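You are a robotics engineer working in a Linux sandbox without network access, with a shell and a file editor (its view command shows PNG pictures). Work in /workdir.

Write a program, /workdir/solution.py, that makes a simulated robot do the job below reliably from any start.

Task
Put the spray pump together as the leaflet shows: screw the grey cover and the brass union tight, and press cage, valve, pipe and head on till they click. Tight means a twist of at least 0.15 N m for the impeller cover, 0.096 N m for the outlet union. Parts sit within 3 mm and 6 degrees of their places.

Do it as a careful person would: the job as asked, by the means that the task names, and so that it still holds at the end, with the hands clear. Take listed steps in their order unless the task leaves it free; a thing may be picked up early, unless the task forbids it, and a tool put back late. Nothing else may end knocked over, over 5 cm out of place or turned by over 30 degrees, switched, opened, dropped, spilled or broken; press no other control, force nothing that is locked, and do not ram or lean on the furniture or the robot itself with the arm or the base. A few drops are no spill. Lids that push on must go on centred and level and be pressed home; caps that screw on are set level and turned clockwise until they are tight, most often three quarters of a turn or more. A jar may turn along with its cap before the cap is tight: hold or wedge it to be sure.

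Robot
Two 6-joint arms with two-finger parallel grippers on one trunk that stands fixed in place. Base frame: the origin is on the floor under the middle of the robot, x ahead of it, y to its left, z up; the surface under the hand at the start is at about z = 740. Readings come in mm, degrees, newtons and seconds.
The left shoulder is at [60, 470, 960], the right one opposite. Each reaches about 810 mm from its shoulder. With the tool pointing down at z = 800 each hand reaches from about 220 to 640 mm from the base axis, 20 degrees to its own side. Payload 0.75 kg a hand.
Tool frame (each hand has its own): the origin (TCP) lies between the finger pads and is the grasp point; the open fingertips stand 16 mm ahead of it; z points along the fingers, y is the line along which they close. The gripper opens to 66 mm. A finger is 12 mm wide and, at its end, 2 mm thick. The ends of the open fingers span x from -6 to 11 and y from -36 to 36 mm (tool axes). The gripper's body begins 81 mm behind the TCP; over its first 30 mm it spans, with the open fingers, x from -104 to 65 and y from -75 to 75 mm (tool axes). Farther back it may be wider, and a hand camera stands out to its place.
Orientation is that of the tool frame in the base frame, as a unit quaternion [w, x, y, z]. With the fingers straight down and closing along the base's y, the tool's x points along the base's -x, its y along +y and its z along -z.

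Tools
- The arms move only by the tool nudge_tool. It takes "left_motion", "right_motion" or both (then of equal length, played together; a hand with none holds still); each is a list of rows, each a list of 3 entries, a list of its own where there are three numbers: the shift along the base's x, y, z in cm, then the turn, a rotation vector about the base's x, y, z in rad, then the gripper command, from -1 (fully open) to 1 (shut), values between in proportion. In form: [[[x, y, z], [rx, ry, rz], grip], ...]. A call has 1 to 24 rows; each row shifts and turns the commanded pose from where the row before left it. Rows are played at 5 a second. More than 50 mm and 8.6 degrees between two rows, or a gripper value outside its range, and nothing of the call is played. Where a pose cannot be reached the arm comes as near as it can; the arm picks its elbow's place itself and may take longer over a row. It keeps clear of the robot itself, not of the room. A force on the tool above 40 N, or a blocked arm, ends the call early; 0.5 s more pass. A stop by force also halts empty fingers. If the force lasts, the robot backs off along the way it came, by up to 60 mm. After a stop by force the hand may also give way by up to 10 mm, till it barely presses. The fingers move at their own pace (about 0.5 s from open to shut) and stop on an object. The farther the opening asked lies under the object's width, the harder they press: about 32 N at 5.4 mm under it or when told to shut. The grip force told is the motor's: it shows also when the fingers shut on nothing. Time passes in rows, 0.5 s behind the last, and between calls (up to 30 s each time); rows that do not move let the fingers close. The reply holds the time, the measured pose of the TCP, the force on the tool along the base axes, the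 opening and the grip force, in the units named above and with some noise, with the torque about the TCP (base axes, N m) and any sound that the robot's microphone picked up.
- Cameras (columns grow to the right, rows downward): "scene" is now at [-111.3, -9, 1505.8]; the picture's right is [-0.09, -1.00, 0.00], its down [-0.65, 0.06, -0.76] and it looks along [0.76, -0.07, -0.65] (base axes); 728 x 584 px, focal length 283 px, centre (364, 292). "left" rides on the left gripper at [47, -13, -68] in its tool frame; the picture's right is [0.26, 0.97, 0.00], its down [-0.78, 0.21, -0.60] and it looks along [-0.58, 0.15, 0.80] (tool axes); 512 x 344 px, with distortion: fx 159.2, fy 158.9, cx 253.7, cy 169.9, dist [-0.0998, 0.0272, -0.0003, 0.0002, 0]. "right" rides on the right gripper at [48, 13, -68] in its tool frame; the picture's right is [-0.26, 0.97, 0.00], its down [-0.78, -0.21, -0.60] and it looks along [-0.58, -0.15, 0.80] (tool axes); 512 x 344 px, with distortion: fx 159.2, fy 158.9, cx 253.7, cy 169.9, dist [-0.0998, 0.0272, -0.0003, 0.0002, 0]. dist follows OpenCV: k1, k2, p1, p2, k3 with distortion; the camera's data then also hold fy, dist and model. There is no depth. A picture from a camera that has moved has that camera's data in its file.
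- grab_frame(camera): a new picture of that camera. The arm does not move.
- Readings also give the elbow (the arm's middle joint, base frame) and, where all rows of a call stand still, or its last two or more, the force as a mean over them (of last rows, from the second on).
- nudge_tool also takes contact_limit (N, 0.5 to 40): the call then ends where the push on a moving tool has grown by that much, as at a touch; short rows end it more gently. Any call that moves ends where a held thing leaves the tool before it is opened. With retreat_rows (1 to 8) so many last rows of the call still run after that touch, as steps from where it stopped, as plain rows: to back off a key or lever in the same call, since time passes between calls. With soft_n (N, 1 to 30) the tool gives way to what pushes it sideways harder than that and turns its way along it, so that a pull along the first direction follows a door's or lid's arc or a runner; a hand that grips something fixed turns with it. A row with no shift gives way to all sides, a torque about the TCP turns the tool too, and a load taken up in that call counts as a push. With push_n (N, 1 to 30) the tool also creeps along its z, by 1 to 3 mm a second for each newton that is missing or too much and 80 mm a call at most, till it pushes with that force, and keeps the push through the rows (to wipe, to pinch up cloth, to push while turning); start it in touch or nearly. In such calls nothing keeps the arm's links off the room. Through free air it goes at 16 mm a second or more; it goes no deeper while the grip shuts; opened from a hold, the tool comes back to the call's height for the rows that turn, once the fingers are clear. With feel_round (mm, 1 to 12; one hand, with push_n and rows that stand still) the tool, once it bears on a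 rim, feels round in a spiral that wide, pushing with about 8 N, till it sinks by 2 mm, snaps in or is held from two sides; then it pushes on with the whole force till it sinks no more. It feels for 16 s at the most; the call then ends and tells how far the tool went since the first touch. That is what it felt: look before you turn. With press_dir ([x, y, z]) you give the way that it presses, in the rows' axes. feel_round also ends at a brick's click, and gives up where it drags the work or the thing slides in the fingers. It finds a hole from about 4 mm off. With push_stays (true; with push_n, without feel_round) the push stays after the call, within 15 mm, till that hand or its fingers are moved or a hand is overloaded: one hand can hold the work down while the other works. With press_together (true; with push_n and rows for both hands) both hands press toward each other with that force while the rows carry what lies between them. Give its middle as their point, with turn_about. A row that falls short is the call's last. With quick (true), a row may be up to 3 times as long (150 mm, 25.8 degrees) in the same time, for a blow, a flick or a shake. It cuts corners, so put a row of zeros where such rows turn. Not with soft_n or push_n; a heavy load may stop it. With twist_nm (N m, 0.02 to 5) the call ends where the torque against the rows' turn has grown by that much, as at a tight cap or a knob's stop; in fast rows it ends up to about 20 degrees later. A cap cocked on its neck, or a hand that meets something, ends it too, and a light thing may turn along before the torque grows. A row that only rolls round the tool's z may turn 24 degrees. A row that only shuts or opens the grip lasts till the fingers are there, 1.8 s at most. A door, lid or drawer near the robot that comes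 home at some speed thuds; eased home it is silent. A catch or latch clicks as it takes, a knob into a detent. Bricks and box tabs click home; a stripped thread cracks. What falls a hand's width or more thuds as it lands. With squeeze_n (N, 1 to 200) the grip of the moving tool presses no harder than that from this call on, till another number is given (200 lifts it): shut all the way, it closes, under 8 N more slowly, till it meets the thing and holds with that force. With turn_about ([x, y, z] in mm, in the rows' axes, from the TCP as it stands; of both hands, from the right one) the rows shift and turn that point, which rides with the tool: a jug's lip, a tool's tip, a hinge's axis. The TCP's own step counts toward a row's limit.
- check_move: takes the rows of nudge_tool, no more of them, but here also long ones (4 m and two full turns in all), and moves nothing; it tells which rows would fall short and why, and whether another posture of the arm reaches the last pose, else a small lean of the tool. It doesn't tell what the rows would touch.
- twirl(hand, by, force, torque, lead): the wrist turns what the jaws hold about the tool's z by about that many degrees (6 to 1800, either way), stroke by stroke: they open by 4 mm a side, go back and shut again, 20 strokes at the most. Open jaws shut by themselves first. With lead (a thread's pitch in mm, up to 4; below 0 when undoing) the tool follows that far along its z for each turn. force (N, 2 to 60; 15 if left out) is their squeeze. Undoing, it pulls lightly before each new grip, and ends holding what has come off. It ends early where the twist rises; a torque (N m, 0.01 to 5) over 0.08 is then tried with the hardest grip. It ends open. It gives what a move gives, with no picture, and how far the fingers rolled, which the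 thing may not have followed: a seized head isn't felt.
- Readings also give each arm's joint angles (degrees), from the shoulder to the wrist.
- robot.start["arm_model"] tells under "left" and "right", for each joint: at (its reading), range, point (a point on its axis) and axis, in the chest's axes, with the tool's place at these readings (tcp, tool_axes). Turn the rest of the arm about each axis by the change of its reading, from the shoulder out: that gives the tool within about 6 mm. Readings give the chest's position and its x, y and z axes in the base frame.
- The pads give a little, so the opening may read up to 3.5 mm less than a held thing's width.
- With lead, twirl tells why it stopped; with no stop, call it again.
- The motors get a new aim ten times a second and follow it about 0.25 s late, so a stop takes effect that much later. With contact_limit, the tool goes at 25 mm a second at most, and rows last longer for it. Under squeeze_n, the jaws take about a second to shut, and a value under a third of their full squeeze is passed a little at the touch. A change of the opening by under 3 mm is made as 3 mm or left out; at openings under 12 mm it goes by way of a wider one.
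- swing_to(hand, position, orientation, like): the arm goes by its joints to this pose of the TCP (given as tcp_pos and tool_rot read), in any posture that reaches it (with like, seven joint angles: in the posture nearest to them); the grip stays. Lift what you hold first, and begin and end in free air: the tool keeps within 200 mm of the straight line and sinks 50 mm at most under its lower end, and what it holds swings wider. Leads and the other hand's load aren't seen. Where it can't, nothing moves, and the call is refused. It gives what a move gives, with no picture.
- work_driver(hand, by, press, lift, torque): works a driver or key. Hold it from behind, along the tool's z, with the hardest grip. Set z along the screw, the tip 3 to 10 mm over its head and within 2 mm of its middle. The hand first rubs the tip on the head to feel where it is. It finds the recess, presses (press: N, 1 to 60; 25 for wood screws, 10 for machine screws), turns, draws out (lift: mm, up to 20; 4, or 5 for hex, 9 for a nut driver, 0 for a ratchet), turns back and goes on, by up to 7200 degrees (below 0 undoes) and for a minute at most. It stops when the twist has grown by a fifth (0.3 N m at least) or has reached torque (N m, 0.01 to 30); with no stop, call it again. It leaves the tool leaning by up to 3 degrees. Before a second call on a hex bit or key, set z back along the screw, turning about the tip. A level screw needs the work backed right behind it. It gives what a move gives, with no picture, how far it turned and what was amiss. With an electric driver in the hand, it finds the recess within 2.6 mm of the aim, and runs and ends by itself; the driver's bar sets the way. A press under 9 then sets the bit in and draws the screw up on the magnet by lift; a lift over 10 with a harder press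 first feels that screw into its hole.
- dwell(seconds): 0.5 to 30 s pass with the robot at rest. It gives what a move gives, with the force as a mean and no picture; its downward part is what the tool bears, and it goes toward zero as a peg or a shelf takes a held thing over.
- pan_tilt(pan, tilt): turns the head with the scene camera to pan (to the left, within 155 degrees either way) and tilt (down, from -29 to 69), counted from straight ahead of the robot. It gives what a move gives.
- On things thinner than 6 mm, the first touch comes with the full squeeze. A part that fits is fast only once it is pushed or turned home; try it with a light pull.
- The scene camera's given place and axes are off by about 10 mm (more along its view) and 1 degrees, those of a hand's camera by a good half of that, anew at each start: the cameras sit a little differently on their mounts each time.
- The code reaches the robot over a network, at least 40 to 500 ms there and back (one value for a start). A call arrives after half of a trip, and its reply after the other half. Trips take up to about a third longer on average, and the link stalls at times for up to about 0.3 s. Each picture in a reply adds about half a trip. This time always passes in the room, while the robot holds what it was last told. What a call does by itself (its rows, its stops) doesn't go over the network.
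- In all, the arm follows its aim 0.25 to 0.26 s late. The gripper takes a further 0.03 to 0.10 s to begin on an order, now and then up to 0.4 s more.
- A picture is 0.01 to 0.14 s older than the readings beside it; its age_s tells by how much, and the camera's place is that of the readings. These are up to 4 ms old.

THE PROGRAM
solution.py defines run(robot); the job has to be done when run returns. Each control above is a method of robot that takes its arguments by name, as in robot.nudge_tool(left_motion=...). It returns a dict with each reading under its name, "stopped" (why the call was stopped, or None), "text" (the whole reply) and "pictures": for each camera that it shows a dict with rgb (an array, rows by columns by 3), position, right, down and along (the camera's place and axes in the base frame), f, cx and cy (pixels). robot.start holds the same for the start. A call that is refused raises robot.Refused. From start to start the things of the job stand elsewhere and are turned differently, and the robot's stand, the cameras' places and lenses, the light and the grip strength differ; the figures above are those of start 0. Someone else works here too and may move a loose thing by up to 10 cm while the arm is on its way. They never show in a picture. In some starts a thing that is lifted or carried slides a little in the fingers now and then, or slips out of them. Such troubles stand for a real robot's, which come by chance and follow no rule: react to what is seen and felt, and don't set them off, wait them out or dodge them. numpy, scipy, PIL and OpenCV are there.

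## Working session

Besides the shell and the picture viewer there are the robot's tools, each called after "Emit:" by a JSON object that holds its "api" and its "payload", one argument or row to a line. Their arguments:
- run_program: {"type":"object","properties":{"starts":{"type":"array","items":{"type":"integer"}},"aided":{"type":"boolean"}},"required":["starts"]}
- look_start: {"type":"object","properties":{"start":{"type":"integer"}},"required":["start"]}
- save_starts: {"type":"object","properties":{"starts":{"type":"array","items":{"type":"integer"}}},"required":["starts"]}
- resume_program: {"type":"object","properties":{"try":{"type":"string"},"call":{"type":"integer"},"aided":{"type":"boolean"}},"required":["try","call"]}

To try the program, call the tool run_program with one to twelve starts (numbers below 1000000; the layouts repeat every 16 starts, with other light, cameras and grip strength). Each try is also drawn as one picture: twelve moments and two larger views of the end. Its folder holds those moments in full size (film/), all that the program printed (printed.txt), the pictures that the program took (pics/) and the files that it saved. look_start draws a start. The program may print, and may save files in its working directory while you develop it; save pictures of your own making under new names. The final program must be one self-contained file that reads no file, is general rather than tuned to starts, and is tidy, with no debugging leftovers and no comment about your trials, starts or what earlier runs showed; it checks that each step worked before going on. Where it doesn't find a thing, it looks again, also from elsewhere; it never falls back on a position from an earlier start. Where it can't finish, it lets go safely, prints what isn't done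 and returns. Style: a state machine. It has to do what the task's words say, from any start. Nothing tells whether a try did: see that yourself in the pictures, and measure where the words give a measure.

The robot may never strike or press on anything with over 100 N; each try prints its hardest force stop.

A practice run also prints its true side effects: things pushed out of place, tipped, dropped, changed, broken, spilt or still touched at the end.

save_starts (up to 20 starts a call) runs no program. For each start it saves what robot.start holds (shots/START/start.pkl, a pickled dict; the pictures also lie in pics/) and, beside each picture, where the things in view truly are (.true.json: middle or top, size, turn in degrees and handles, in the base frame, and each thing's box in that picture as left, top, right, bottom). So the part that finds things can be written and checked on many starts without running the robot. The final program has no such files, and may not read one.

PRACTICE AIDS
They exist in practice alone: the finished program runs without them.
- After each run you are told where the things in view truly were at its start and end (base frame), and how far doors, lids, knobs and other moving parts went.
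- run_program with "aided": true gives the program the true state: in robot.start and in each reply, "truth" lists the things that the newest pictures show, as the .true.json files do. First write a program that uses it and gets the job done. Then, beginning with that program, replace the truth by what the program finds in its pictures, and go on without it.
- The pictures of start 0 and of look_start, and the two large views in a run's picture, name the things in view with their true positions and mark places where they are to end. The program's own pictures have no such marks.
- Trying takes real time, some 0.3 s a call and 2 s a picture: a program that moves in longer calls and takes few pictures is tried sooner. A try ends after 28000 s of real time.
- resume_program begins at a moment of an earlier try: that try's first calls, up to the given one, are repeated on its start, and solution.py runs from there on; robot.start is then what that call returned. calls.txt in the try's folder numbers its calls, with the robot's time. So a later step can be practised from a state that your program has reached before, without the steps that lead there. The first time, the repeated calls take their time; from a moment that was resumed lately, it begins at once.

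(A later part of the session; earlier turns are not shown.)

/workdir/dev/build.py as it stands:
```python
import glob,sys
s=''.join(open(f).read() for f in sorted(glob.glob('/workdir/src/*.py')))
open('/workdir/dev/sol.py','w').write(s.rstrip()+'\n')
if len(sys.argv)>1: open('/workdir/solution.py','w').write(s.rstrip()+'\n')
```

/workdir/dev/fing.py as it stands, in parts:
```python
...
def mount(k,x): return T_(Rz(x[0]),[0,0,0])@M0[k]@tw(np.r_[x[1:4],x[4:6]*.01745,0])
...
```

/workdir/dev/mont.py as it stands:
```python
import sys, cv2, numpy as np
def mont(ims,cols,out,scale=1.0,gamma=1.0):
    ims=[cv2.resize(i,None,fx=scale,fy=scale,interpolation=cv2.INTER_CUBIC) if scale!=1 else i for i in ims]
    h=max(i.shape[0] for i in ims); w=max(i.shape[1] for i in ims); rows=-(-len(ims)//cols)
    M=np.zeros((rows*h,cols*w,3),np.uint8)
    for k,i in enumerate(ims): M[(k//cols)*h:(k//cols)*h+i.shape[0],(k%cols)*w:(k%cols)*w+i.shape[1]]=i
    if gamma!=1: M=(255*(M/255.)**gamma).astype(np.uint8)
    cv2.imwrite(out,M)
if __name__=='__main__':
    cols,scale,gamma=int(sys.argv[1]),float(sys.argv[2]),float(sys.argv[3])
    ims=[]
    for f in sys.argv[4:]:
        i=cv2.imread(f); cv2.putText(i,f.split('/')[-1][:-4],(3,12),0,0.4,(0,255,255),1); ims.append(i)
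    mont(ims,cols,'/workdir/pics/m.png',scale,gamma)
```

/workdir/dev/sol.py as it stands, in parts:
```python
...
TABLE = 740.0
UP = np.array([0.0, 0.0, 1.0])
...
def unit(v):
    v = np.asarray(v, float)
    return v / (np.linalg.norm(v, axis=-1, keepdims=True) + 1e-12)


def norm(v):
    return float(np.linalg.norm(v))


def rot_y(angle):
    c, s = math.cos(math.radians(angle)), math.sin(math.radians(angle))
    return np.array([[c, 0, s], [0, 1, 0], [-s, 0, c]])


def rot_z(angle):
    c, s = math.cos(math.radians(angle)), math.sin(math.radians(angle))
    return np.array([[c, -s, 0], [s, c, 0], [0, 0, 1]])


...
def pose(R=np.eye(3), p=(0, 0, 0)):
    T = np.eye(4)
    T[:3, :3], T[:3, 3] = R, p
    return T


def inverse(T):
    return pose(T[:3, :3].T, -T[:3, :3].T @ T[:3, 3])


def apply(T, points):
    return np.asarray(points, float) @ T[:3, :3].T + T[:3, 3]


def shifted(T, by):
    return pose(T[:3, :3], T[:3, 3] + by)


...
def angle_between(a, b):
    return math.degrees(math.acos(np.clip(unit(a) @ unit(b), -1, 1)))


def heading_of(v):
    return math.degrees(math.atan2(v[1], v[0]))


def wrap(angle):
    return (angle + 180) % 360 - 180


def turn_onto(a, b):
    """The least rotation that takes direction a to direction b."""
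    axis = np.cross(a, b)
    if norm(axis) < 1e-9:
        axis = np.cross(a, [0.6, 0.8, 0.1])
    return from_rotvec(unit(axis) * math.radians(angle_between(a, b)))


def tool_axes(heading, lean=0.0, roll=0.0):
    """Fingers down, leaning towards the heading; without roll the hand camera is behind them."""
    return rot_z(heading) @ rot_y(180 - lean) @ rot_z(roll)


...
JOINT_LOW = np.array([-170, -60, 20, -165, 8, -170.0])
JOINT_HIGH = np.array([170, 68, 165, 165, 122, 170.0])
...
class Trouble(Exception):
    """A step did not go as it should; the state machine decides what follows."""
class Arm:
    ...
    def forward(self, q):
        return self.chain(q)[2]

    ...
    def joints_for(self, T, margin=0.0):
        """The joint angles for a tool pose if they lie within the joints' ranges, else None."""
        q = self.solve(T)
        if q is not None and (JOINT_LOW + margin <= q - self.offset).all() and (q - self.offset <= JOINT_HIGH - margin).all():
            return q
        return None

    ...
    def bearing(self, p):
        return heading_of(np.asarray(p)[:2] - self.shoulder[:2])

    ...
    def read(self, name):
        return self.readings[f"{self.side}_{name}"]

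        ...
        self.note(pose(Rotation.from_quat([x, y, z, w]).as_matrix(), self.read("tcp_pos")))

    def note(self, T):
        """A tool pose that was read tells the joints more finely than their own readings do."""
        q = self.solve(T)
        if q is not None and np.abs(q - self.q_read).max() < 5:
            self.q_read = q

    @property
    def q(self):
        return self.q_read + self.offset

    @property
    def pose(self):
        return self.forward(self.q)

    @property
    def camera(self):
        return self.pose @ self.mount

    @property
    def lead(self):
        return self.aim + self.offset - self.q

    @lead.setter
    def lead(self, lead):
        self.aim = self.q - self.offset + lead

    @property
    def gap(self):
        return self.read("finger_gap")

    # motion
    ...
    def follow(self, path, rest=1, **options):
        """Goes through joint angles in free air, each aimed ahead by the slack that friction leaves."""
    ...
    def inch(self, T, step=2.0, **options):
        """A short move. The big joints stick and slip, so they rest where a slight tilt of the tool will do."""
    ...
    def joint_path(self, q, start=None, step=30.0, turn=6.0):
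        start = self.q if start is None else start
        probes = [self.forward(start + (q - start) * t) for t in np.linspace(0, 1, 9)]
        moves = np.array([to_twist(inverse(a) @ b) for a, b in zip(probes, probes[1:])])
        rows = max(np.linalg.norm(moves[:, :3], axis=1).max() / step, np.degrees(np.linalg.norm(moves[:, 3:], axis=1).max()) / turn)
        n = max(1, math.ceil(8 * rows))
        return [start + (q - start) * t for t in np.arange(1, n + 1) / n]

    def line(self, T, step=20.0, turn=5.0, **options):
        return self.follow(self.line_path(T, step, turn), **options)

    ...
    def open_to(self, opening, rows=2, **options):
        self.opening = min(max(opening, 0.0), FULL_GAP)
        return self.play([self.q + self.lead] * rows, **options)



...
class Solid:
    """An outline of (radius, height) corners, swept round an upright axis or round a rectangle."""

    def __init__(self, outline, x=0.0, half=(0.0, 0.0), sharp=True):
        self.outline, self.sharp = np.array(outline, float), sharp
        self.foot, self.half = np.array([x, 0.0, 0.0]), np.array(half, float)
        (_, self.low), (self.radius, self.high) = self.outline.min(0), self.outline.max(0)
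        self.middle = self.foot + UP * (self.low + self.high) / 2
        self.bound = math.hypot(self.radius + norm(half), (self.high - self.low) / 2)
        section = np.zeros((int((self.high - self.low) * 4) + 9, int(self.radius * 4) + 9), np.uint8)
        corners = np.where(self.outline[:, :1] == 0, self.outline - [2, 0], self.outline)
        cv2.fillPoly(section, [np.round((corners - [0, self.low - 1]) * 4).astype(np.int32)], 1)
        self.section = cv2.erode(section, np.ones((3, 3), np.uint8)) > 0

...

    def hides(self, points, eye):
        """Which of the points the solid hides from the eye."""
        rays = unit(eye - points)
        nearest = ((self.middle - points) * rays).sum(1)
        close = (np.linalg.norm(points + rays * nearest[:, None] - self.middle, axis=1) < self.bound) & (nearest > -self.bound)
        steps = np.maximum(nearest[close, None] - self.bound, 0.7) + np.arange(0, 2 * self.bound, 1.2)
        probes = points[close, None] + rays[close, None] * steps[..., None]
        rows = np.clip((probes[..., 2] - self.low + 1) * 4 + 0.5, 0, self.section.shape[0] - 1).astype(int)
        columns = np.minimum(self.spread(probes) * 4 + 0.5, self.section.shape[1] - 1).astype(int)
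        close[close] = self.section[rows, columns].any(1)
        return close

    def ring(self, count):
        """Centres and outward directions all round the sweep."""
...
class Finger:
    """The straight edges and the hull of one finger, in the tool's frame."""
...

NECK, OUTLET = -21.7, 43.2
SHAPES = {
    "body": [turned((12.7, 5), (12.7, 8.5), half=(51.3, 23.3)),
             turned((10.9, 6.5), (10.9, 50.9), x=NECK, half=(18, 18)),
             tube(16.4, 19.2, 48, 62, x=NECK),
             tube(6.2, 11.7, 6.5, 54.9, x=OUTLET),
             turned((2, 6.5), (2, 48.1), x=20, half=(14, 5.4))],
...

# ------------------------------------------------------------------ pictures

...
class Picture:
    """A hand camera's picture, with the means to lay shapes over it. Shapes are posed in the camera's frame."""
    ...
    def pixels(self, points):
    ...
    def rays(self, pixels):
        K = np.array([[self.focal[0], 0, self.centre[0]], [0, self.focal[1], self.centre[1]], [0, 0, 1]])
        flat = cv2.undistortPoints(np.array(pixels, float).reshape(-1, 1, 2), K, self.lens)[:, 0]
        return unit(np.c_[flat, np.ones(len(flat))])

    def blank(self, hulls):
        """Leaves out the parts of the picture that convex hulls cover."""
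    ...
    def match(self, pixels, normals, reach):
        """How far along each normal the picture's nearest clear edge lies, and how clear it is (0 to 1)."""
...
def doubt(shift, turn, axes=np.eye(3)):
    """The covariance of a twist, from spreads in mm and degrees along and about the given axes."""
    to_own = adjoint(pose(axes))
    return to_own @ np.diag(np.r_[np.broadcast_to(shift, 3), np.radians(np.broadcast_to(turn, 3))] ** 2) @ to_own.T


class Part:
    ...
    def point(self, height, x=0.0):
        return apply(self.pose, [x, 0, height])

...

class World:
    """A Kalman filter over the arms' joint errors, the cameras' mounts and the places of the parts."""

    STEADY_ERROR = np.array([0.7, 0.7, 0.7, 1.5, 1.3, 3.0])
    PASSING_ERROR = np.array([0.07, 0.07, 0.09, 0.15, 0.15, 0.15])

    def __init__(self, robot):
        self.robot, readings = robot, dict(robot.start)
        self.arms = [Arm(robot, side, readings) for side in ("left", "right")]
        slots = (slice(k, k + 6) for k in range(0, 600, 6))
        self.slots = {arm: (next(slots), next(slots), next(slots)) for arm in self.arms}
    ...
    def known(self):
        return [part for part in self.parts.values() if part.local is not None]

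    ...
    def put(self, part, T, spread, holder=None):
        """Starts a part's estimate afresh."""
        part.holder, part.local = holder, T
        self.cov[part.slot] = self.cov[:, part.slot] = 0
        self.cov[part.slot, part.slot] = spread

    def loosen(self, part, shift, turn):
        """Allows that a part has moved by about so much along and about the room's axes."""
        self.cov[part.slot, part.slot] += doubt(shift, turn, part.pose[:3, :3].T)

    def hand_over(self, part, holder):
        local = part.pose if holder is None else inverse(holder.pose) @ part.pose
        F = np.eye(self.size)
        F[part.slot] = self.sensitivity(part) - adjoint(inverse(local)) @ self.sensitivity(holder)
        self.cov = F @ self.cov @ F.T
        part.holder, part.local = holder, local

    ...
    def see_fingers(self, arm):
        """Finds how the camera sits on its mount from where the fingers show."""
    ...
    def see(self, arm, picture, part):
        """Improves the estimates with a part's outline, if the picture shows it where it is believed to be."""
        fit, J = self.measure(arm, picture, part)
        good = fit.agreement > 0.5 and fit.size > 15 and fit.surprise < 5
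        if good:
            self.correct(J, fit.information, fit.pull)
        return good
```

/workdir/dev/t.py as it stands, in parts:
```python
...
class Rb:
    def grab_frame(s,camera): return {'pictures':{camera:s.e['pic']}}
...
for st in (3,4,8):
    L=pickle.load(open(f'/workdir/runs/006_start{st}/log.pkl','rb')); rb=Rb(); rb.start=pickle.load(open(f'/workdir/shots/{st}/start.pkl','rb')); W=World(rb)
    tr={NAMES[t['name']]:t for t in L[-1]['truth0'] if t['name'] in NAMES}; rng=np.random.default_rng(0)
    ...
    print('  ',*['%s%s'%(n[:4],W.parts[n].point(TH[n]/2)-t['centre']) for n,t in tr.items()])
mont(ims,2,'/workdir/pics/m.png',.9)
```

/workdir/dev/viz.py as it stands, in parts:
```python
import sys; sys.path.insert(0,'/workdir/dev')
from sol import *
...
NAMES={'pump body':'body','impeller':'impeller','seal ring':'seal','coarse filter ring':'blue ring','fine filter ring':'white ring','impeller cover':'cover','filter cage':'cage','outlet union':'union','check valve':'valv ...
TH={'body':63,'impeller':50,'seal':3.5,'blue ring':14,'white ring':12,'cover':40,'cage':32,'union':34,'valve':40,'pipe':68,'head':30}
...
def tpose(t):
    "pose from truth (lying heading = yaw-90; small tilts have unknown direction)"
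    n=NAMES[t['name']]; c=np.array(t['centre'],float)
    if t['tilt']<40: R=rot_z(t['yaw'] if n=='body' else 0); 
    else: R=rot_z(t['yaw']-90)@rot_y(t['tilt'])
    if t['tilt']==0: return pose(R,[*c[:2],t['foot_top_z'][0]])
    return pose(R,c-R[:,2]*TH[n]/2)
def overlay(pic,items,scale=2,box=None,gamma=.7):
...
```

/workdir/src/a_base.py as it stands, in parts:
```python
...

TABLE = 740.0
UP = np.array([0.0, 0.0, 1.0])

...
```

```bash
cd /workdir; python3 - <<'E'
p='/workdir/src/c_shapes.py'; s=open(p).read()
a=s.index("        section = np.zeros("); b=s.index("    def hides(")
s=s[:a]+'''        filled = np.zeros((int((self.high - self.low + 2 * self.HALO) * 4), int((self.radius + self.HALO) * 4)), np.uint8)
        cv2.fillPoly(filled, [np.round((self.outline - [0, self.low - self.HALO]) * 4).astype(np.int32)], 1)
        outside, inside = (cv2.distanceTransform(image, cv2.DIST_L2, 5) for image in (1 - filled, filled))
        self.section = (outside - inside) / 4

    def distance(self, points):
        """How far points lie outside the solid, as far as its halo."""
        beyond = np.maximum(np.abs(points[..., :2] - self.foot[:2]) - self.half, 0)
        rows = np.clip((points[..., 2] - self.low + self.HALO) * 4 + 0.5, 0, self.section.shape[0] - 1).astype(int)
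        columns = np.minimum(np.hypot(beyond[..., 0], beyond[..., 1]) * 4 + 0.5, self.section.shape[1] - 1).astype(int)
        return self.section[rows, columns]

'''+s[b:]
a=s.index("        probes = points[close"); b=s.index("        return close")
s=s[:a]+"        close[close] = (self.distance(points[close, None] + rays[close, None] * steps[..., None]) < -0.4).any(1)\n"+s[b:]
s=s.replace('''round a rectangle."""

''','''round a rectangle."""

    HALO = 25
''' + "\n")
s=s.replace('''

NECK, OUTLET''','''

def hand_points(gap):
    """Points all over the hand's surface, in the tool's frame: first those of the fingers, then those of its body."""
    ribs = [(0, 5), (1, 6), (2, 4), (3, 7), (4, 8)]
    blade = np.concatenate([np.linspace(Finger.BLADE[a], Finger.BLADE[b], 9) for a, b in ribs] + [Finger.ROOT])
    fingers = np.concatenate([(blade + [0, gap / 2, 0]) * [1, side, 1] for side in (-1, 1)])
    boxes = [((30, 65), (-34, 34), (-90, -62)), ((-104, -30), (-32, 32), (-125, -85)), ((-30, 30), (-75, 75), (-110, -80))]
    grids = [np.meshgrid(np.linspace(*x, 4), np.linspace(*y, 6), z) for x, y, z in boxes]
    return fingers, np.concatenate([np.stack(grid, -1).reshape(-1, 3) for grid in grids])


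NECK, OUTLET''')
open(p,'w').write(s)
p='/workdir/src/e_world.py'; s=open(p).read()
s=s.replace('''

class World:''','''
    @property
    def rims(self):
        """Points round the corners of its outlines, in its own frame."""
        return np.concatenate([centres + outward * r + UP * z for solid in self.solids
                               for centres, outward in [solid.ring(12)] for r, z in solid.outline if r > 0])

    @property
    def lowest(self):
        return apply(self.pose, self.rims)[:, 2].min()

    def distance(self, points):
        own = apply(inverse(self.pose), points)
        return min(solid.distance(own).min() for solid in self.solids)


class World:''')
open(p,'w').write(s)
E
cat > src/f_plan.py <<'E'


# ------------------------------------------------------------------ planning

PAD = np.array([3.0, 0.0, 12.0])
Grip = namedtuple("Grip", "x height width squeeze")
GRIPS = {"body": Grip(NECK, 58.5, 39, 200), "impeller": Grip(0, 43, 8.8, 15), "seal": Grip(0, 1.5, 51, 8),
         "cover": Grip(0, 28, 17.4, 200), "blue ring": Grip(0, 8.5, 42, 10), "white ring": Grip(0, 7.5, 42, 10),
         "cage": Grip(0, 22, 49.6, 200), "union": Grip(0, 16, 24.2, 200), "valve": Grip(0, 20, 20, 200),
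         "pipe": Grip(0, 44, 17, 200), "head": Grip(0, 25.5, 37.8, 200)}


class Planner:
    """Chooses poses and ways that the arms can reach without touching anything."""

    def __init__(self, world):
        self.world = world

    def held(self, arm):
        return next((part for part in self.world.known() if part.holder is arm), None)

    def obstacles(self, arm):
        return [part for part in self.world.known() if part.holder is not arm]

    def room(self, points, parts, floor=TABLE):
        """The least distance of points from the furniture and the given parts."""
        least = min((points[:, 2] - floor).min(), (points[:, 1] + 590).min(),
                    np.maximum(points[:, 0] - 200, points[:, 2] - 840).min())
        for part in parts:
            if np.linalg.norm(points - part.middle, axis=1).min() < 100:
                least = min(least, part.distance(points))
        return min(least, Solid.HALO - 1)

    def hand_room(self, T, gap, parts, floor=TABLE):
        """The room that the fingers and, with a wider margin, the hand's body have at a pose."""
        fingers, body = hand_points(gap)
        return min(self.room(apply(T, fingers), parts, floor), self.room(apply(T, body), parts, floor) - 6)

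    def strain(self, arm, T):
        """How ill a tool pose suits the arm: infinite beyond its reach."""
        q = arm.joints_for(T, margin=3)
        if q is None:
            return math.inf
        near_limit = np.maximum(0, 15 - np.minimum(q - JOINT_LOW, JOINT_HIGH - q)).sum()
        return max(0, 70 - q[2]) ** 2 / 100 + near_limit / 3 + abs(q[3]) / 60 + abs(q[5]) / 120 + max(0, 30 - q[4]) / 4

    def way(self, arm, T):
        """Joint angles along a way to a pose, over whatever stands between."""
        goal, load, parts = arm.joints_for(T), self.held(arm), self.obstacles(arm)
        if goal is None:
            raise Trouble("a pose is out of reach")
        points = np.vstack([*hand_points(max(arm.gap, arm.opening) if load is None else arm.gap),
                            *([] if load is None else [apply(load.local, load.rims)])])

        def room_at(q):
            return self.room(apply(arm.forward(q), points), parts, TABLE + 25)

        def raised(q, by):
            above = arm.joints_for(shifted(arm.forward(q), by * UP))
            return q - [0, by / 9, 0, 0, 0, 0] if above is None else above

        wanted, ways = min(20, room_at(arm.q) - 1, room_at(goal) - 1), []
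        for first, last in ((0, 0), (40, 0), (0, 40), (40, 40), (90, 40), (40, 90), (90, 90), (150, 150), (220, 220)):
            corners = [arm.q, raised(arm.q, first), raised(goal, last), goal]
            path = [q for a, b in zip(corners, corners[1:]) if norm(b - a) > 0.01 for q in arm.joint_path(b, a)] or [goal]
            ways.append((min(map(room_at, path)), path))
            if ways[-1][0] >= wanted:
                return path
        return max(ways, key=lambda way: way[0])[1]

    def grasp_pose(self, part, R):
        grip = GRIPS[part.name]
        return pose(R, part.point(grip.height, grip.x) - R @ PAD)

    def grasps(self, arm, part, opening, slants):
        """Tool poses that take the part across its axis, the best first; slant is the angle to that axis."""
        frame = rot_z(heading_of(part.axis) if part.tilt > 5 else 0) @ rot_y(part.tilt if part.tilt > 5 else 0)
        frame = turn_onto(frame[:, 2], part.axis) @ frame
        others, floor, found = [p for p in self.obstacles(arm) if p is not part], part.lowest, []
        for slant in slants:
            for spin in range(0, 360, 15):
                T = self.grasp_pose(part, frame @ tool_axes(spin, slant))
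                cost = max(self.strain(arm, T), self.strain(arm, shifted(T, 25 * UP - 15 * T[:3, 2])))
                if cost < math.inf and abs(T[2, 1]) < 0.4 and T[2, 2] < -0.5:
                    room = min(self.hand_room(T, opening, others, floor - 4), self.hand_room(T, opening, [part], 0) + 4)
                    if room > 0:
                        found.append((cost + abs(slant) / 5 + max(0, 8 - room) + 10 * abs(T[2, 1]), T))
        return sorted(found, key=lambda grasp: grasp[0])

    def placings(self, arm, local, foot, opening, parts):
        """Tool poses that stand a part, held at local, upright with its foot at a point; the best first."""
        found = []
        for spin in range(0, 360, 10):
            T = pose(rot_z(spin), foot) @ inverse(local)
            cost = max(self.strain(arm, T), self.strain(arm, shifted(T, 40 * UP)))
            if cost < math.inf:
                room = self.hand_room(T, opening, parts)
                if room > -3:
                    found.append((cost + max(0, 6 - room), T))
        return sorted(found, key=lambda placing: placing[0])
E
cat > src/g_skills.py <<'E'


# ------------------------------------------------------------------ skills

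class Hands:
    """Moves that are steered by what the hand cameras see."""

    def __init__(self, robot):
        self.robot = robot
        self.world = World(robot)
        self.plan = Planner(self.world)
        self.left, self.right = self.world.arms

    def travel(self, arm, T):
        if arm.follow(self.plan.way(arm, T)):
            raise Trouble("the arm met something on its way")

    def park(self, arm):
        self.travel(arm, pose(tool_axes(arm.sign * 15), [400, -arm.sign * 400, 950]))

    def look(self, arm, *first):
        """Takes a picture and returns the parts that it shows where they are believed to be."""
        picture, eye = self.world.snap(arm), arm.camera[:3, 3]
        near = sorted((p for p in self.world.known() if p not in first and norm(p.middle - eye) < 300), key=lambda p: norm(p.middle - eye))
        return [part for part in [*first, *near] if self.world.see(arm, picture, part)]

    def steer(self, arm, goal, within, *parts, tries=4, upright=0.35):
        """Looks and corrects until the tool is at a pose that goal() derives from the estimates."""
        for _ in range(tries):
            self.look(arm, *parts)
            if norm((arm.pose[:3, 3] - goal()[:3, 3]) * [1, 1, upright]) < within:
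                return True
            for _ in range(3):
                arm.inch(goal())
                if norm((arm.pose[:3, 3] - goal()[:3, 3]) * [1, 1, upright]) < within * 0.8:
                    break
        return False

    def approach(self, arm, T, step=5.0, push=5.0):
        """Closes in on a pose in short steps that keep to the line. Returns whether a touch ended it."""
        back = unit(arm.pose[:3, 3] - T[:3, 3])
        back = UP if back[2] > 0.9 else back
        free = np.array(arm.read("wrist_force"))[2]
        for _ in range(30):
            left = (arm.pose[:3, 3] - T[:3, 3]) @ back
            if left < 1:
                break
            if arm.inch(shifted(T, back * max(0, left - min(step, max(2, left / 2))))) or arm.read("wrist_force")[2] - free > push:
                return True
            on_line = shifted(T, back * ((arm.pose[:3, 3] - T[:3, 3]) @ back))
            if norm(arm.pose[:3, 3] - on_line[:3, 3]) > 1.3:
                arm.inch(on_line)
        return False

    def take(self, arm, part, T, opening):
        """Closes the fingers on a part from the tool pose T, which follows the part's estimate."""
        grip, axis = GRIPS[part.name], part.axis

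        def goal(back=0.0):
            U = self.plan.grasp_pose(part, turn_onto(axis, part.axis) @ T[:3, :3])
            return shifted(U, back * unit(UP - U[:3, 2]))

        arm.opening = opening
        self.travel(arm, goal(45))
        self.look(arm, part)
        arm.line(goal(22), step=8)
        self.steer(arm, lambda: goal(22), 2.0, part, tries=2)
        self.approach(arm, goal())
        self.steer(arm, goal, 1.5, part, tries=2, upright=0.6)
        arm.open_to(0, rows=6, squeeze_n=grip.squeeze)
        self.world.loosen(part, [1.5, 1.5, 0.5], 2.5)
        self.world.hand_over(part, arm)
        self.look(arm, part)

    def lift(self, arm, by):
        arm.line(shifted(arm.pose, by * UP), step=7)
        part = self.plan.held(arm)
        self.world.loosen(part, 0.7, 2.5)
        return part in self.look(arm, part)

    def holding_at(self, arm, R, foot, axis=UP):
        """The tool pose, turned about like R, that has the held part's foot at a point and its axis as given."""
        local = self.plan.held(arm).local
        R = turn_onto(R @ local[:3, 2], axis) @ R
        return pose(R, foot - R @ local[:3, 3])

    def release(self, arm, opening, holder=None):
        part = self.plan.held(arm)
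        self.world.hand_over(part, holder)
        arm.open_to(opening, rows=3)
        self.world.loosen(part, [2, 2, 3], 4)
E
python3 dev/build.py
cat > dev/exp.py <<'E'
import sys,pickle,os,re,copy; sys.path.insert(0,'/workdir/dev')
from viz import *
import sol
class Count:
    "robot proxy that counts calls and keeps truth"
    def __init__(s,robot): s.r=robot; s.n=0; s.start=robot.start; s.Refused=robot.Refused; s.tr={}; s.last=None; s.eat(robot.start)
    def eat(s,r):
        for t in r.get('truth',[]) or []:
            if t['name'] in NAMES: s.tr[NAMES[t['name']]]=t
    def __getattr__(s,k):
        def f(**kw):
            s.n+=1; r=getattr(s.r,k)(**kw); s.eat(r); s.last=r; return r
        return f
def relink(H,rb):
    H.robot=H.world.robot=rb
    for a in H.world.arms: a.robot=rb
class X:
    def __init__(s,robot,ck=None,cls=Hands):
        s.rb=Count(robot); s.log=[]
        if ck:
            s.H,s.rb.n,tr,s.extra_state=pickle.load(open(ck,'rb')); s.rb.tr={**tr,**s.rb.tr}; relink(s.H,s.rb)
        else: s.H=cls(s.rb); s.extra_state={}
        s.W=s.H.world; s.L,s.R=s.W.arms; s.P=s.W.parts; x=s
        snap0,meas0=World.snap,World.measure
        def snap(W,arm,blank=True):
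            p=snap0(W,arm,blank); r=x.rb.last
            x.log.append(dict(n=x.rb.n,shot=r['pictures'][arm.side],truth=r.get('truth'),side=arm.side,gap=arm.gap,mount=arm.mount.copy(),q=arm.q,cam=arm.camera,fits={},parts={q.name:q.pose for q in W.known()})); return p
        def measure(W,arm,pic,part,*a,**k):
            f,J=meas0(W,arm,pic,part,*a,**k); x.log[-1]['fits'][part.name]=(f.pose,f.agreement,f.size,f.surprise); return f,J
        World.snap,World.measure=snap,measure
    def done(s): pickle.dump(s.log,open('log.pkl','wb'))
    def save(s,name):
        s.R.take(s.rb.dwell(seconds=.5)); s.L.take(s.rb.last)
        relink(s.H,None); s.R.readings.pop('pictures',None); pickle.dump((s.H,s.rb.n,s.rb.tr,s.extra_state),open(f'ck_{name}.pkl','wb')); relink(s.H,s.rb); print('CHECKPOINT',name,s.rb.n)
    def seed(s,*names):
        "stand-in for detection"
        s.rb.grab_frame(camera='scene')
        for n in names or s.rb.tr:
            t=s.rb.tr[n]; T=tpose(t); s.W.put(s.P[n],T,doubt([5,5,.5 if t['tilt']==0 else 2],[.3,.3,3] if t['tilt']==0 else 8,T[:3,:3].T))
    def rel(s,n,x=None):
        "true and believed centre of a part relative to the body's axis point"
        b=s.rb.tr['body']; t=s.rb.tr[n]; x=(OUTLET if n in('union','valve','pipe','head') else NECK) if x is None else x
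        o=np.r_[b['centre'][:2],740]+rot_z(b['yaw'])[:,0]*x
        return '%s true%s tilt %s yaw %s est%s %.0f'%(n,np.array(t['centre'])-o-[0,0,TH[n]/2],t['tilt'],t['yaw'],s.P[n].point(TH[n]/2)-s.P['body'].point(0,x)-[0,0,TH[n]/2],s.P[n].tilt)
    def fits(s): return ' '.join('%s %.2f/%.0f/%.1f'%(n[:4],*f[1:]) for n,f in s.log[-1]['fits'].items() if f[2]>0)
    def text(s):
        return ' | '.join(l for l in s.R.readings['text'].split('\n') if not re.match(r'(left|right)[_ ]|time|chest|head pan|truth',l) or 'mean' in l)
    def st(s,a,tag,*more):
        print('[%d]'%s.rb.n,tag,'tcp',a.pose[:3,3],'F',np.array(a.read('wrist_force')),'Mz',a.read('moment')[2],'gap',a.gap,s.text(),*more,flush=True)
    def raw(s,a,rows,**kw):
        g=1-2*a.opening/66; a.take(s.rb.nudge_tool(**{a.side+'_motion':[[list(np.array(r[0])/10),list(np.radians(r[1])),g] for r in rows]},**kw)); a.lead=np.zeros(6)
    def pick(s,a,n,slants=range(-50,51,10),extra=20,lift=30):
        p=s.P[n]; op=min(66,GRIPS[n].width+extra); G=s.H.plan.grasps(a,p,op,slants); c,T=G[0]
        s.H.take(a,p,T,op); s.st(a,'took '+n,'cost %.1f'%c,'slant %.0f'%angle_between(-T[:3,2],p.axis),'pad in part',apply(inverse(p.local),PAD),s.fits())
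        ok=s.H.lift(a,lift); print('   lifted',ok,s.rb.tr[n]['centre'],s.rb.tr[n]['tilt'],'gap',a.gap,'pad in part',apply(inverse(p.local),PAD),'axis',p.local[:3,2]*57,s.fits())
    def hover(s,a,n,z,zend,clear=6,within=.8):
        "brings the held part's foot to height z over its axis"
        p=s.P[n]; b=s.P['body']; x=OUTLET if n in('union','valve','pipe','head') else NECK; H=s.H
        c,T=H.plan.placings(a,p.local,b.point(zend,x),a.gap+8,H.plan.obstacles(a))[0]; s.Rp=T[:3,:3]
        s.goal=lambda h: H.holding_at(a,s.Rp,b.point(h,x))
        H.travel(a,s.goal(z+25)); s.W.loosen(p,.5,1.5); H.look(a,p,b); a.line(s.goal(z+clear+3),step=6)
        ok=H.steer(a,lambda:s.goal(z+clear),within,p,b); print('[%d] hover'%s.rb.n,ok,s.rel(n),s.fits())
    def movebody(s):
        R,H,b=s.R,s.H,s.P['body']; s.pick(R,'body',lift=50)
        for k in range(2):
            want=wrap(-90-heading_of(b.pose[:3,0]))
            opts=[]
            for d in range(-180,181,10):
                T=pose(rot_z(-90+d),np.array([285,22,740])-rot_z(-90+d)[:,0]*NECK)@inverse(b.local); opts.append((H.plan.strain(R,T)+abs(d)/4,d,T))
            c,d,T=min(opts,key=lambda o:o[0]); H.travel(R,shifted(T,[0,0,45])); R.line(shifted(T,[0,0,5]),step=5)
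            H.approach(R,shifted(T,[0,0,-1]),push=20); H.release(R,66); L=b.pose
            s.W.put(b,pose(rot_z(heading_of(L[:3,0])),[*L[:2,3],740]),doubt([5,5,.3],[.2,.2,6])); R.line(shifted(R.pose,[0,0,40]),step=10); H.look(R,b)
            print('body',d,b.pose[:3,3],heading_of(b.pose[:3,0]),s.rb.tr['body']['centre'],s.rb.tr['body']['yaw'],s.fits())
            if abs(d)<=20: break
            s.pick(R,'body',lift=40)
    def view(s,a,p,dist,head,pitch,roll=0):
        "camera looks at p with it in the upper half of the picture"
        R=tool_axes(head,pitch,roll); d=R@unit([-.25,0,1]); s.H.travel(a,pose(R,p-d*dist-R@a.mount[:3,3]))
    def begin(s):
        H=s.H
        for a in s.W.arms:
            H.park(a); ok=[s.W.see_fingers(a)]; a.open_to(42,rows=3); ok.append(s.W.see_fingers(a)); a.opening=66; print(ok)
        s.seed()
        for a,p in ((s.R,[550,-190,750]),(s.L,[550,150,750])):
            for dh,pitch,roll in ((0,35,0),(25,25,50),(-20,30,-60)):
                s.view(a,np.array(p),260,a.bearing(p)+dh,pitch,roll); print(len(H.look(a)),end=' ')
            H.park(a)
E
cat > dev/show.py <<'E'
from viz import *
import pickle,glob
run=glob.glob('/workdir/runs/%03d_*'%int(sys.argv[1].split(':')[0])+(sys.argv[1].split(':')[1] if ':' in sys.argv[1] else ''))[0]; L=pickle.load(open(run+'/log.pkl','rb')); ims=[]
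half=int(sys.argv[3]) if len(sys.argv)>3 else 100; plain=len(sys.argv)>4
for n in eval(sys.argv[2]):
    e=[e for e in L if e['n']<=n][-1]; p=Picture(e['shot']); Wc=inverse(e['mount']); p.blank([apply(Wc,h) for s in(-1,1) for h in Finger(s,e['gap']).hulls])
    M={k:inverse(e['cam'])@T for k,T in e['parts'].items()}; M.update({k:f[0] for k,f in e['fits'].items()})
    c=p.pixels(apply(Wc,[3,0,35])).astype(int); box=(max(0,c[0]-half),max(0,c[1]-half),c[0]+half,c[1]+half)
    if plain: p.free[:]=1
    im=overlay(p,[] if plain else [(SHAPES[k],M[k],[(SHAPES[o],M[o]) for o in M if o!=k]) for k in e['fits']],max(1,round(200/half)),box,.6); cv2.putText(im,str(e['n']),(3,14),0,.5,(0,255,255),1); ims.append(im)
mont(ims,min(4,len(ims)),'/workdir/pics/m.png')
E
cat > solution.py <<'E'
import sys; sys.path.insert(0,'/workdir/dev')
from exp import *
def run(robot):
    x=X(robot); R,L,H,P=x.R,x.L,x.H,x.P
    try:
        x.begin(); x.movebody(); H.park(R); x.save('body')
        x.pick(L,'impeller'); x.hover(L,'impeller',62,18)
        t=H.approach(L,x.goal(19)); H.look(L,P['impeller'],P['body']); x.st(L,'in',t,x.rel('impeller'))
        H.release(L,15,P['body']); L.line(shifted(L.pose,[0,0,40]),step=6); H.look(L,P['impeller']); print(x.rel('impeller'),x.fits()); x.save('imp')
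        x.pick(L,'seal',lift=20)
    finally: x.done()
E
```

```text
(no output)
```

Emit:
{"api": "run_program", "payload": {
  "starts": [3],
  "aided": true
}}

```text
start 3: the program crashed; ended at 231 s after 196 calls; force stops 0; side effects: none; picture: runs/025_start3/film.png
truly, at the start (base frame, mm): pump body middle [593.0, -45.0, 771.0], turned 16.0 degrees; impeller middle [481.0, 110.0, 774.0], turned -2.0 degrees; seal ring middle [517.0, 186.0, 763.0], turned -90.0 degrees; coarse filter ring middle [592.0, 68.0, 756.0], turned -97.0 degrees; fine filter ring middle [579.0, 202.0, 755.0], turned 101.0 degrees; impeller cover middle [517.0, 269.0, 769.0], turned -90.0 degrees; filter cage middle [596.0, 285.0, 765.0], turned -59.0 degrees; outlet union middle [547.0, -190.0, 762.0], turned 162.0 degrees; check valve middle [498.0, -337.0, 753.0], turned 158.0 degrees; riser pipe middle [597.0, -211.0, 783.0], turned -90.0 degrees; spray head middle [557.0, -314.0, 764.0], turned 59.0 degrees; folded yellow t-shirt middle [570.0, 776.0, 750.0], turned -91.0 degrees; riser board middle [559.0, -249.0, 750.0], turned -90.0 degrees
truly, at the end (base frame, mm): pump body middle [286.0, 0.0, 771.0], turned -90.0 degrees; impeller middle [285.0, 22.0, 781.0], turned -15.0 degrees; seal ring middle [517.0, 186.0, 763.0], turned -90.0 degrees; coarse filter ring middle [592.0, 68.0, 756.0], turned -97.0 degrees; fine filter ring middle [579.0, 202.0, 755.0], turned 100.0 degrees; filter cage middle [596.0, 285.0, 765.0], turned -59.0 degrees; outlet union middle [547.0, -190.0, 762.0], turned 162.0 degrees; check valve middle [498.0, -337.0, 753.0], turned 158.0 degrees; riser pipe middle [597.0, -211.0, 783.0], turned -90.0 degrees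; spray head middle [557.0, -314.0, 764.0], turned 59.0 degrees; riser board middle [559.0, -249.0, 750.0], turned -90.0 degrees; filter board middle [559.0, 186.0, 752.0], turned -90.0 degrees
4] F [-3.2 -2.5  5.1] Mz 0.09 gap 39.6 left_mean force: [1.43, -0.32, -0.36] | right_mean force: [-3.61, -2.88, 3.81] cost 11.7 slant 30 pad in part [-22.4  -0.1  58.2] body 0.81/164/0.9 blue 0.81/34/0.2 seal 1.00/11/0.8 whit 0.86/49/1.0
   lifted True [591.0, -45.0, 804.0] 1 gap 39.6 pad in part [-22.4  -0.2  58.2] axis [-27.9   0.1 -49.7] body 0.74/163/0.8 blue 0.95/78/0.2 seal 0.95/42/0.6
body 50 [300.7   9.2 740. ] -40.316272995973875 [301.0, 9.0, 771.0] -40.0 body 0.73/260/0.9
[102] took body tcp [287.5  25.2 811.2] F [-1.  -3.9  1. ] Mz 0.04 gap 39.4 left_mean force: [0.13, -0.16, 0.06] | right_mean force: [-1.04, -3.37, 1.22] cost 2.6 slant 0 pad in part [-21.7   0.9  59.2] body 0.79/202/1.1 impe 0.81/89/0.5
   lifted True [300.0, 5.0, 802.0] 1 gap 39.4 pad in part [-21.7   0.8  59. ] axis [  0.   -0.6 -57. ] body 0.77/203/0.8 impe 0.78/87/0.3
body 0 [285.1   1.4 740.1] -89.25271596456938 [285.0, 0.0, 771.0] -89.0 body 0.80/273/1.0 impe 0.75/76/0.2
CHECKPOINT body 142
[159] took impeller tcp [482.2 110.5 804.4] F [-0.7  1.   2.2] Mz -0.04 gap 7.8 left_mean force: [-1.13, 1.15, 1.31] | right_mean force: [1.75, 0.61, -0.24] cost 2.1 slant 10 pad in part [-0.8  0.9 42.4] impe 0.87/42/0.4 seal 0.84/107/1.1 cove 0.50/8/0.1 whit 0.79/80/0.4 blue 0.88/19/0.2 cage 0.90/19/0.2
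   lifted True [477.0, 112.0, 799.0] 1 gap 7.8 pad in part [-0.7  0.8 42.5] axis [ -9.7   0.5 -56.2] impe 0.87/41/0.2 seal 0.79/106/0.7 cove 0.83/25/0.3 whit 0.84/82/0.3 blue 0.95/17/0.2 cage 0.92/38/0.4
[175] hover False impeller true[-0.6  2.3 68. ] tilt 1 yaw -21.0 est[-0.4  0.8 67.1] 1 impe 0.91/42/0.1 body 0.62/159/0.2
[192] in tcp [285.6  24.5 814.1] F [-0.1  1.4  1. ] Mz 0.03 gap 7.7  False impeller true[-1.   1.3 20. ] tilt 3 yaw -18.0 est[-0.4  1.6 19. ] 1
impeller true[-1.   0.3 16. ] tilt 0 yaw -15.0 est[ 0.4  0.1 18.5] 3 impe 0.59/22/0.7 body 0.59/159/0.5
CHECKPOINT imp 196
Traceback (most recent call last):
  File "solution.py", line 10, in run
    x.pick(L,'seal',lift=20)
    ~~~~~~^^^^^^^^^^^^^^^^^^
  File "/workdir/dev/exp.py", line 53, in pick
    p=s.P[n]; op=min(66,GRIPS[n].width+extra); G=s.H.plan.grasps(a,p,op,slants); c,T=G[0]
                                                                                     ~^^^
IndexError: list index out of range
```

```bash
cd /workdir; python3 - <<'E'
p='/workdir/src/f_plan.py'; s=open(p).read()
s=s.replace("others, floor, found = [p for p in self.obstacles(arm) if p is not part], part.lowest, []","others, found = [p for p in self.obstacles(arm) if p is not part], []\n        floor = BOARD if part.lowest > BOARD - 3 else TABLE")
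s=s.replace("others, floor - 4)","others, floor - 3)")
open(p,'w').write(s)
p='/workdir/src/a_base.py'; s=open(p).read()
s=s.replace("TABLE = 740.0\n","TABLE, BOARD = 740.0, 749.0\n"); open(p,'w').write(s)
E
python3 dev/build.py
cat > solution.py <<'E'
import sys; sys.path.insert(0,'/workdir/dev')
from exp import *
def run(robot):
    x=X(robot,'/workdir/runs/025_start3/ck_imp.pkl'); R,L,H,P=x.R,x.L,x.H,x.P
    try:
        x.pick(L,'seal',lift=20)
        if x.rb.tr['seal']['centre'][2]<770: return
        x.hover(L,'seal',62,54)
        t=H.approach(L,x.goal(53),step=3); H.look(L,P['seal'],P['body']); x.st(L,'on',t,x.rel('seal'))
        H.release(L,62,P['body']); L.line(shifted(L.pose,[0,0,40]),step=6); H.look(L,P['seal']); print(x.rel('seal'),x.fits()); x.save('seal')
        x.pick(L,'cover'); x.hover(L,'cover',65,54,clear=4)
        t=H.approach(L,x.goal(50),step=3); H.look(L,P['cover'],P['body']); x.st(L,'on',t,x.rel('cover'),x.fits());  x.save('cover')
    finally: x.done()
E
```

```text
(no output)
```

Emit:
{"api": "resume_program", "payload": {
  "try": "025_start3",
  "call": 196,
  "aided": true
}}

```text
start 3: the program ran to its end; ended at 252 s after 19 calls; force stops 0; side effects: none; picture: runs/026_start3/film.png
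truly, at the start (base frame, mm): pump body middle [593.0, -45.0, 771.0], turned 16.0 degrees; impeller middle [481.0, 110.0, 774.0], turned -2.0 degrees; seal ring middle [517.0, 186.0, 763.0], turned -90.0 degrees; coarse filter ring middle [592.0, 68.0, 756.0], turned -97.0 degrees; fine filter ring middle [579.0, 202.0, 755.0], turned 101.0 degrees; impeller cover middle [517.0, 269.0, 769.0], turned -90.0 degrees; filter cage middle [596.0, 285.0, 765.0], turned -59.0 degrees; outlet union middle [547.0, -190.0, 762.0], turned 162.0 degrees; check valve middle [498.0, -337.0, 753.0], turned 158.0 degrees; riser pipe middle [597.0, -211.0, 783.0], turned -90.0 degrees; spray head middle [557.0, -314.0, 764.0], turned 59.0 degrees; folded yellow t-shirt middle [570.0, 776.0, 750.0], turned -91.0 degrees; riser board middle [559.0, -249.0, 750.0], turned -90.0 degrees
truly, at the end (base frame, mm): pump body middle [286.0, 0.0, 771.0], turned -90.0 degrees; impeller middle [285.0, 22.0, 781.0], turned -15.0 degrees; seal ring middle [516.0, 186.0, 763.0], turned -90.0 degrees; coarse filter ring middle [592.0, 68.0, 756.0], turned -97.0 degrees; fine filter ring middle [579.0, 202.0, 755.0], turned 101.0 degrees; impeller cover middle [517.0, 269.0, 769.0], turned -90.0 degrees; filter cage middle [596.0, 285.0, 765.0], turned -59.0 degrees; outlet union middle [547.0, -190.0, 762.0], turned 162.0 degrees; check valve middle [498.0, -337.0, 753.0], turned 158.0 degrees; riser pipe middle [597.0, -211.0, 783.0], turned -90.0 degrees; spray head middle [557.0, -314.0, 764.0], turned 59.0 degrees; filter board middle [559.0, 186.0, 752.0], turned -90.0 degrees; riser board middle [559.0, -249.0, 750.0], turned -90.0 degrees; pump leaflet middle [816.0, 47.0, 873.0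], turned -96.0 degrees
[213] took seal tcp [522.6 183.6 775.1] F [-2.   2.5  3.6] Mz -0.05 gap 50.5 left_mean force: [-1.72, 1.16, 2.56] | right_mean force: [0.4, 0.26, -0.11] cost 0.6 slant 1 pad in part [-0.3  0.2  2. ] seal 0.84/93/0.5 cove 0.80/80/0.3 whit 0.88/48/0.2 cage 0.97/23/0.2 blue 0.93/33/0.5
   lifted False [516.0, 186.0, 763.0] 0 gap 37.7 pad in part [-0.3  0.2  1.9] axis [  0.2  -1.  -57. ] seal 0.20/74/1.4 cove 0.74/87/0.5 whit 0.93/31/1.0 cage 0.97/30/0.1
```

```bash
cd /workdir; cat > solution.py <<'E'
import sys; sys.path.insert(0,'/workdir/dev')
from exp import *
def run(robot):
    x=X(robot,'/workdir/runs/025_start3/ck_imp.pkl'); R,L,H,P=x.R,x.L,x.H,x.P; p=P['seal']
    try:
        for sq,h in ((8,1.5),(15,1.5),(200,1.5)):
            GRIPS['seal']=Grip(0,h,51,sq)
            c,T=H.plan.grasps(L,p,66,[0])[0]; p0=p.pose; H.take(L,p,T,66); x.st(L,'took',L.read('grip_force'),apply(inverse(p.local),PAD))
            z=L.pose
            for k in range(1,8):
                L.inch(shifted(z,[0,0,k*2])); x.W.snap(L); t=x.rb.tr['seal']; print('  ',x.rb.n,L.pose[:3,3]-z[:3,3],L.gap,L.read('grip_force'),np.array(L.read('wrist_force')),t['centre'],t['tilt'])
            if t['centre'][2]>768: break
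            H.release(L,66); x.W.put(p,p0,doubt([2,2,.5],.3))
    finally: x.done()
E
```

```text
(no output)
```

Emit:
{"api": "resume_program", "payload": {
  "try": "025_start3",
  "call": 196,
  "aided": true
}}

```text
start 3: the program ran to its end; ended at 298 s after 72 calls; force stops 0; side effects: pu board l is still touched; pu seal is still touched; picture: runs/027_start3/film.png
truly, at the start (base frame, mm): pump body middle [593.0, -45.0, 771.0], turned 16.0 degrees; impeller middle [481.0, 110.0, 774.0], turned -2.0 degrees; seal ring middle [517.0, 186.0, 763.0], turned -90.0 degrees; coarse filter ring middle [592.0, 68.0, 756.0], turned -97.0 degrees; fine filter ring middle [579.0, 202.0, 755.0], turned 101.0 degrees; impeller cover middle [517.0, 269.0, 769.0], turned -90.0 degrees; filter cage middle [596.0, 285.0, 765.0], turned -59.0 degrees; outlet union middle [547.0, -190.0, 762.0], turned 162.0 degrees; check valve middle [498.0, -337.0, 753.0], turned 158.0 degrees; riser pipe middle [597.0, -211.0, 783.0], turned -90.0 degrees; spray head middle [557.0, -314.0, 764.0], turned 59.0 degrees; folded yellow t-shirt middle [570.0, 776.0, 750.0], turned -91.0 degrees; riser board middle [559.0, -249.0, 750.0], turned -90.0 degrees
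truly, at the end (base frame, mm): pump body middle [286.0, 0.0, 771.0], turned -90.0 degrees; impeller middle [285.0, 22.0, 781.0], turned -15.0 degrees; seal ring middle [520.0, 183.0, 776.0], turned -82.0 degrees; coarse filter ring middle [592.0, 69.0, 760.0], turned -97.0 degrees; fine filter ring middle [579.0, 203.0, 764.0], turned 101.0 degrees; impeller cover middle [518.0, 269.0, 784.0], turned -90.0 degrees; filter cage middle [596.0, 286.0, 775.0], turned -59.0 degrees; outlet union middle [547.0, -190.0, 762.0], turned 162.0 degrees; check valve middle [498.0, -337.0, 753.0], turned 158.0 degrees; riser pipe middle [597.0, -211.0, 783.0], turned -90.0 degrees; spray head middle [557.0, -314.0, 764.0], turned 59.0 degrees; filter board middle [559.0, 187.0, 761.0], turned -90.0 degrees; riser board middle [559.0, -249.0, 750.0], turned -90.0 degrees; pump leaflet middle [816.0, 47.0, 873.0], turned -96.0 degrees
[215] took tcp [522.  183.2 773.4] F [-1.7  0.7  2.4] Mz 0.06 gap 50.5 left_mean force: [-1.37, 1.22, 1.83] | right_mean force: [0.42, 0.07, -0.3] 5.7 [-0.9  0.6  0.1]
   217 [ 0.8 -0.  -0.1] 50.5 5.6 [ 1.7 -0.6  1.8] [518.0, 185.0, 763.0] 0
   219 [-1.4  1.   1.3] 49.8 10.7 [-3.6  1.4  0.3] [515.0, 186.0, 763.0] 1
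   221 [-0.4 -0.1  4.3] 49.6 7.9 [-4.3  3.1  0.6] [516.0, 185.0, 764.0] 2
   223 [-0.3  0.1  6.5] 48.3 7.5 [-6.   3.2 -0.3] [517.0, 186.0, 764.0] 2
   225 [ 2.  -1.1 10.6] 37.4 0.0 [-0.9  0.3  0.1] [518.0, 183.0, 764.0] 5
   227 [ 0.1 -0.  10.3] 13.4 0.0 [ 3.  -0.9 -1.2] [518.0, 183.0, 763.0] 6
   229 [-1.5  1.3 10.2] 0.0 13.6 [-3.3  1.7 -0.6] [518.0, 183.0, 763.0] 6
[254] took tcp [524.8 180.3 774.4] F [-2.1  1.4  1.7] Mz 0.02 gap 49.5 left_mean force: [-1.64, 1.39, 1.14] | right_mean force: [0.23, -0.11, -0.04] 12.8 [-0.5  0.3  1. ]
   256 [ 0.  -0.   0.2] 49.5 12.4 [-4.7  3.4  0.7] [520.0, 182.0, 763.0] 7
   258 [-0.3 -0.   0.2] 49.5 13.0 [-3.3  2.5 -0.9] [520.0, 182.0, 763.0] 8
   260 [-1.7  1.   3.4] 49.3 12.9 [-4.8  3.5 -1.3] [518.0, 183.0, 766.0] 8
   262 [-0.1 -0.1  7.5] 49.3 12.7 [-5.8  4.1 -1.8] [519.0, 182.0, 770.0] 9
   264 [ 1.4 -1.1  7.7] 49.3 12.8 [-5.4  3.5 -1.1] [521.0, 181.0, 770.0] 9
   266 [ 0.8 -0.6  8.7] 49.3 12.8 [-4.4  2.4 -2.8] [520.0, 182.0, 771.0] 10
   268 [ 0.2 -0.1 13.1] 49.3 12.8 [-6.6  3.7 -1. ] [520.0, 183.0, 776.0] 11
```

```bash
cd /workdir; python3 dev/show.py 27 "[200,205,212,215,221,225,254,268]" 70 plain
```

```text
(no output)
```

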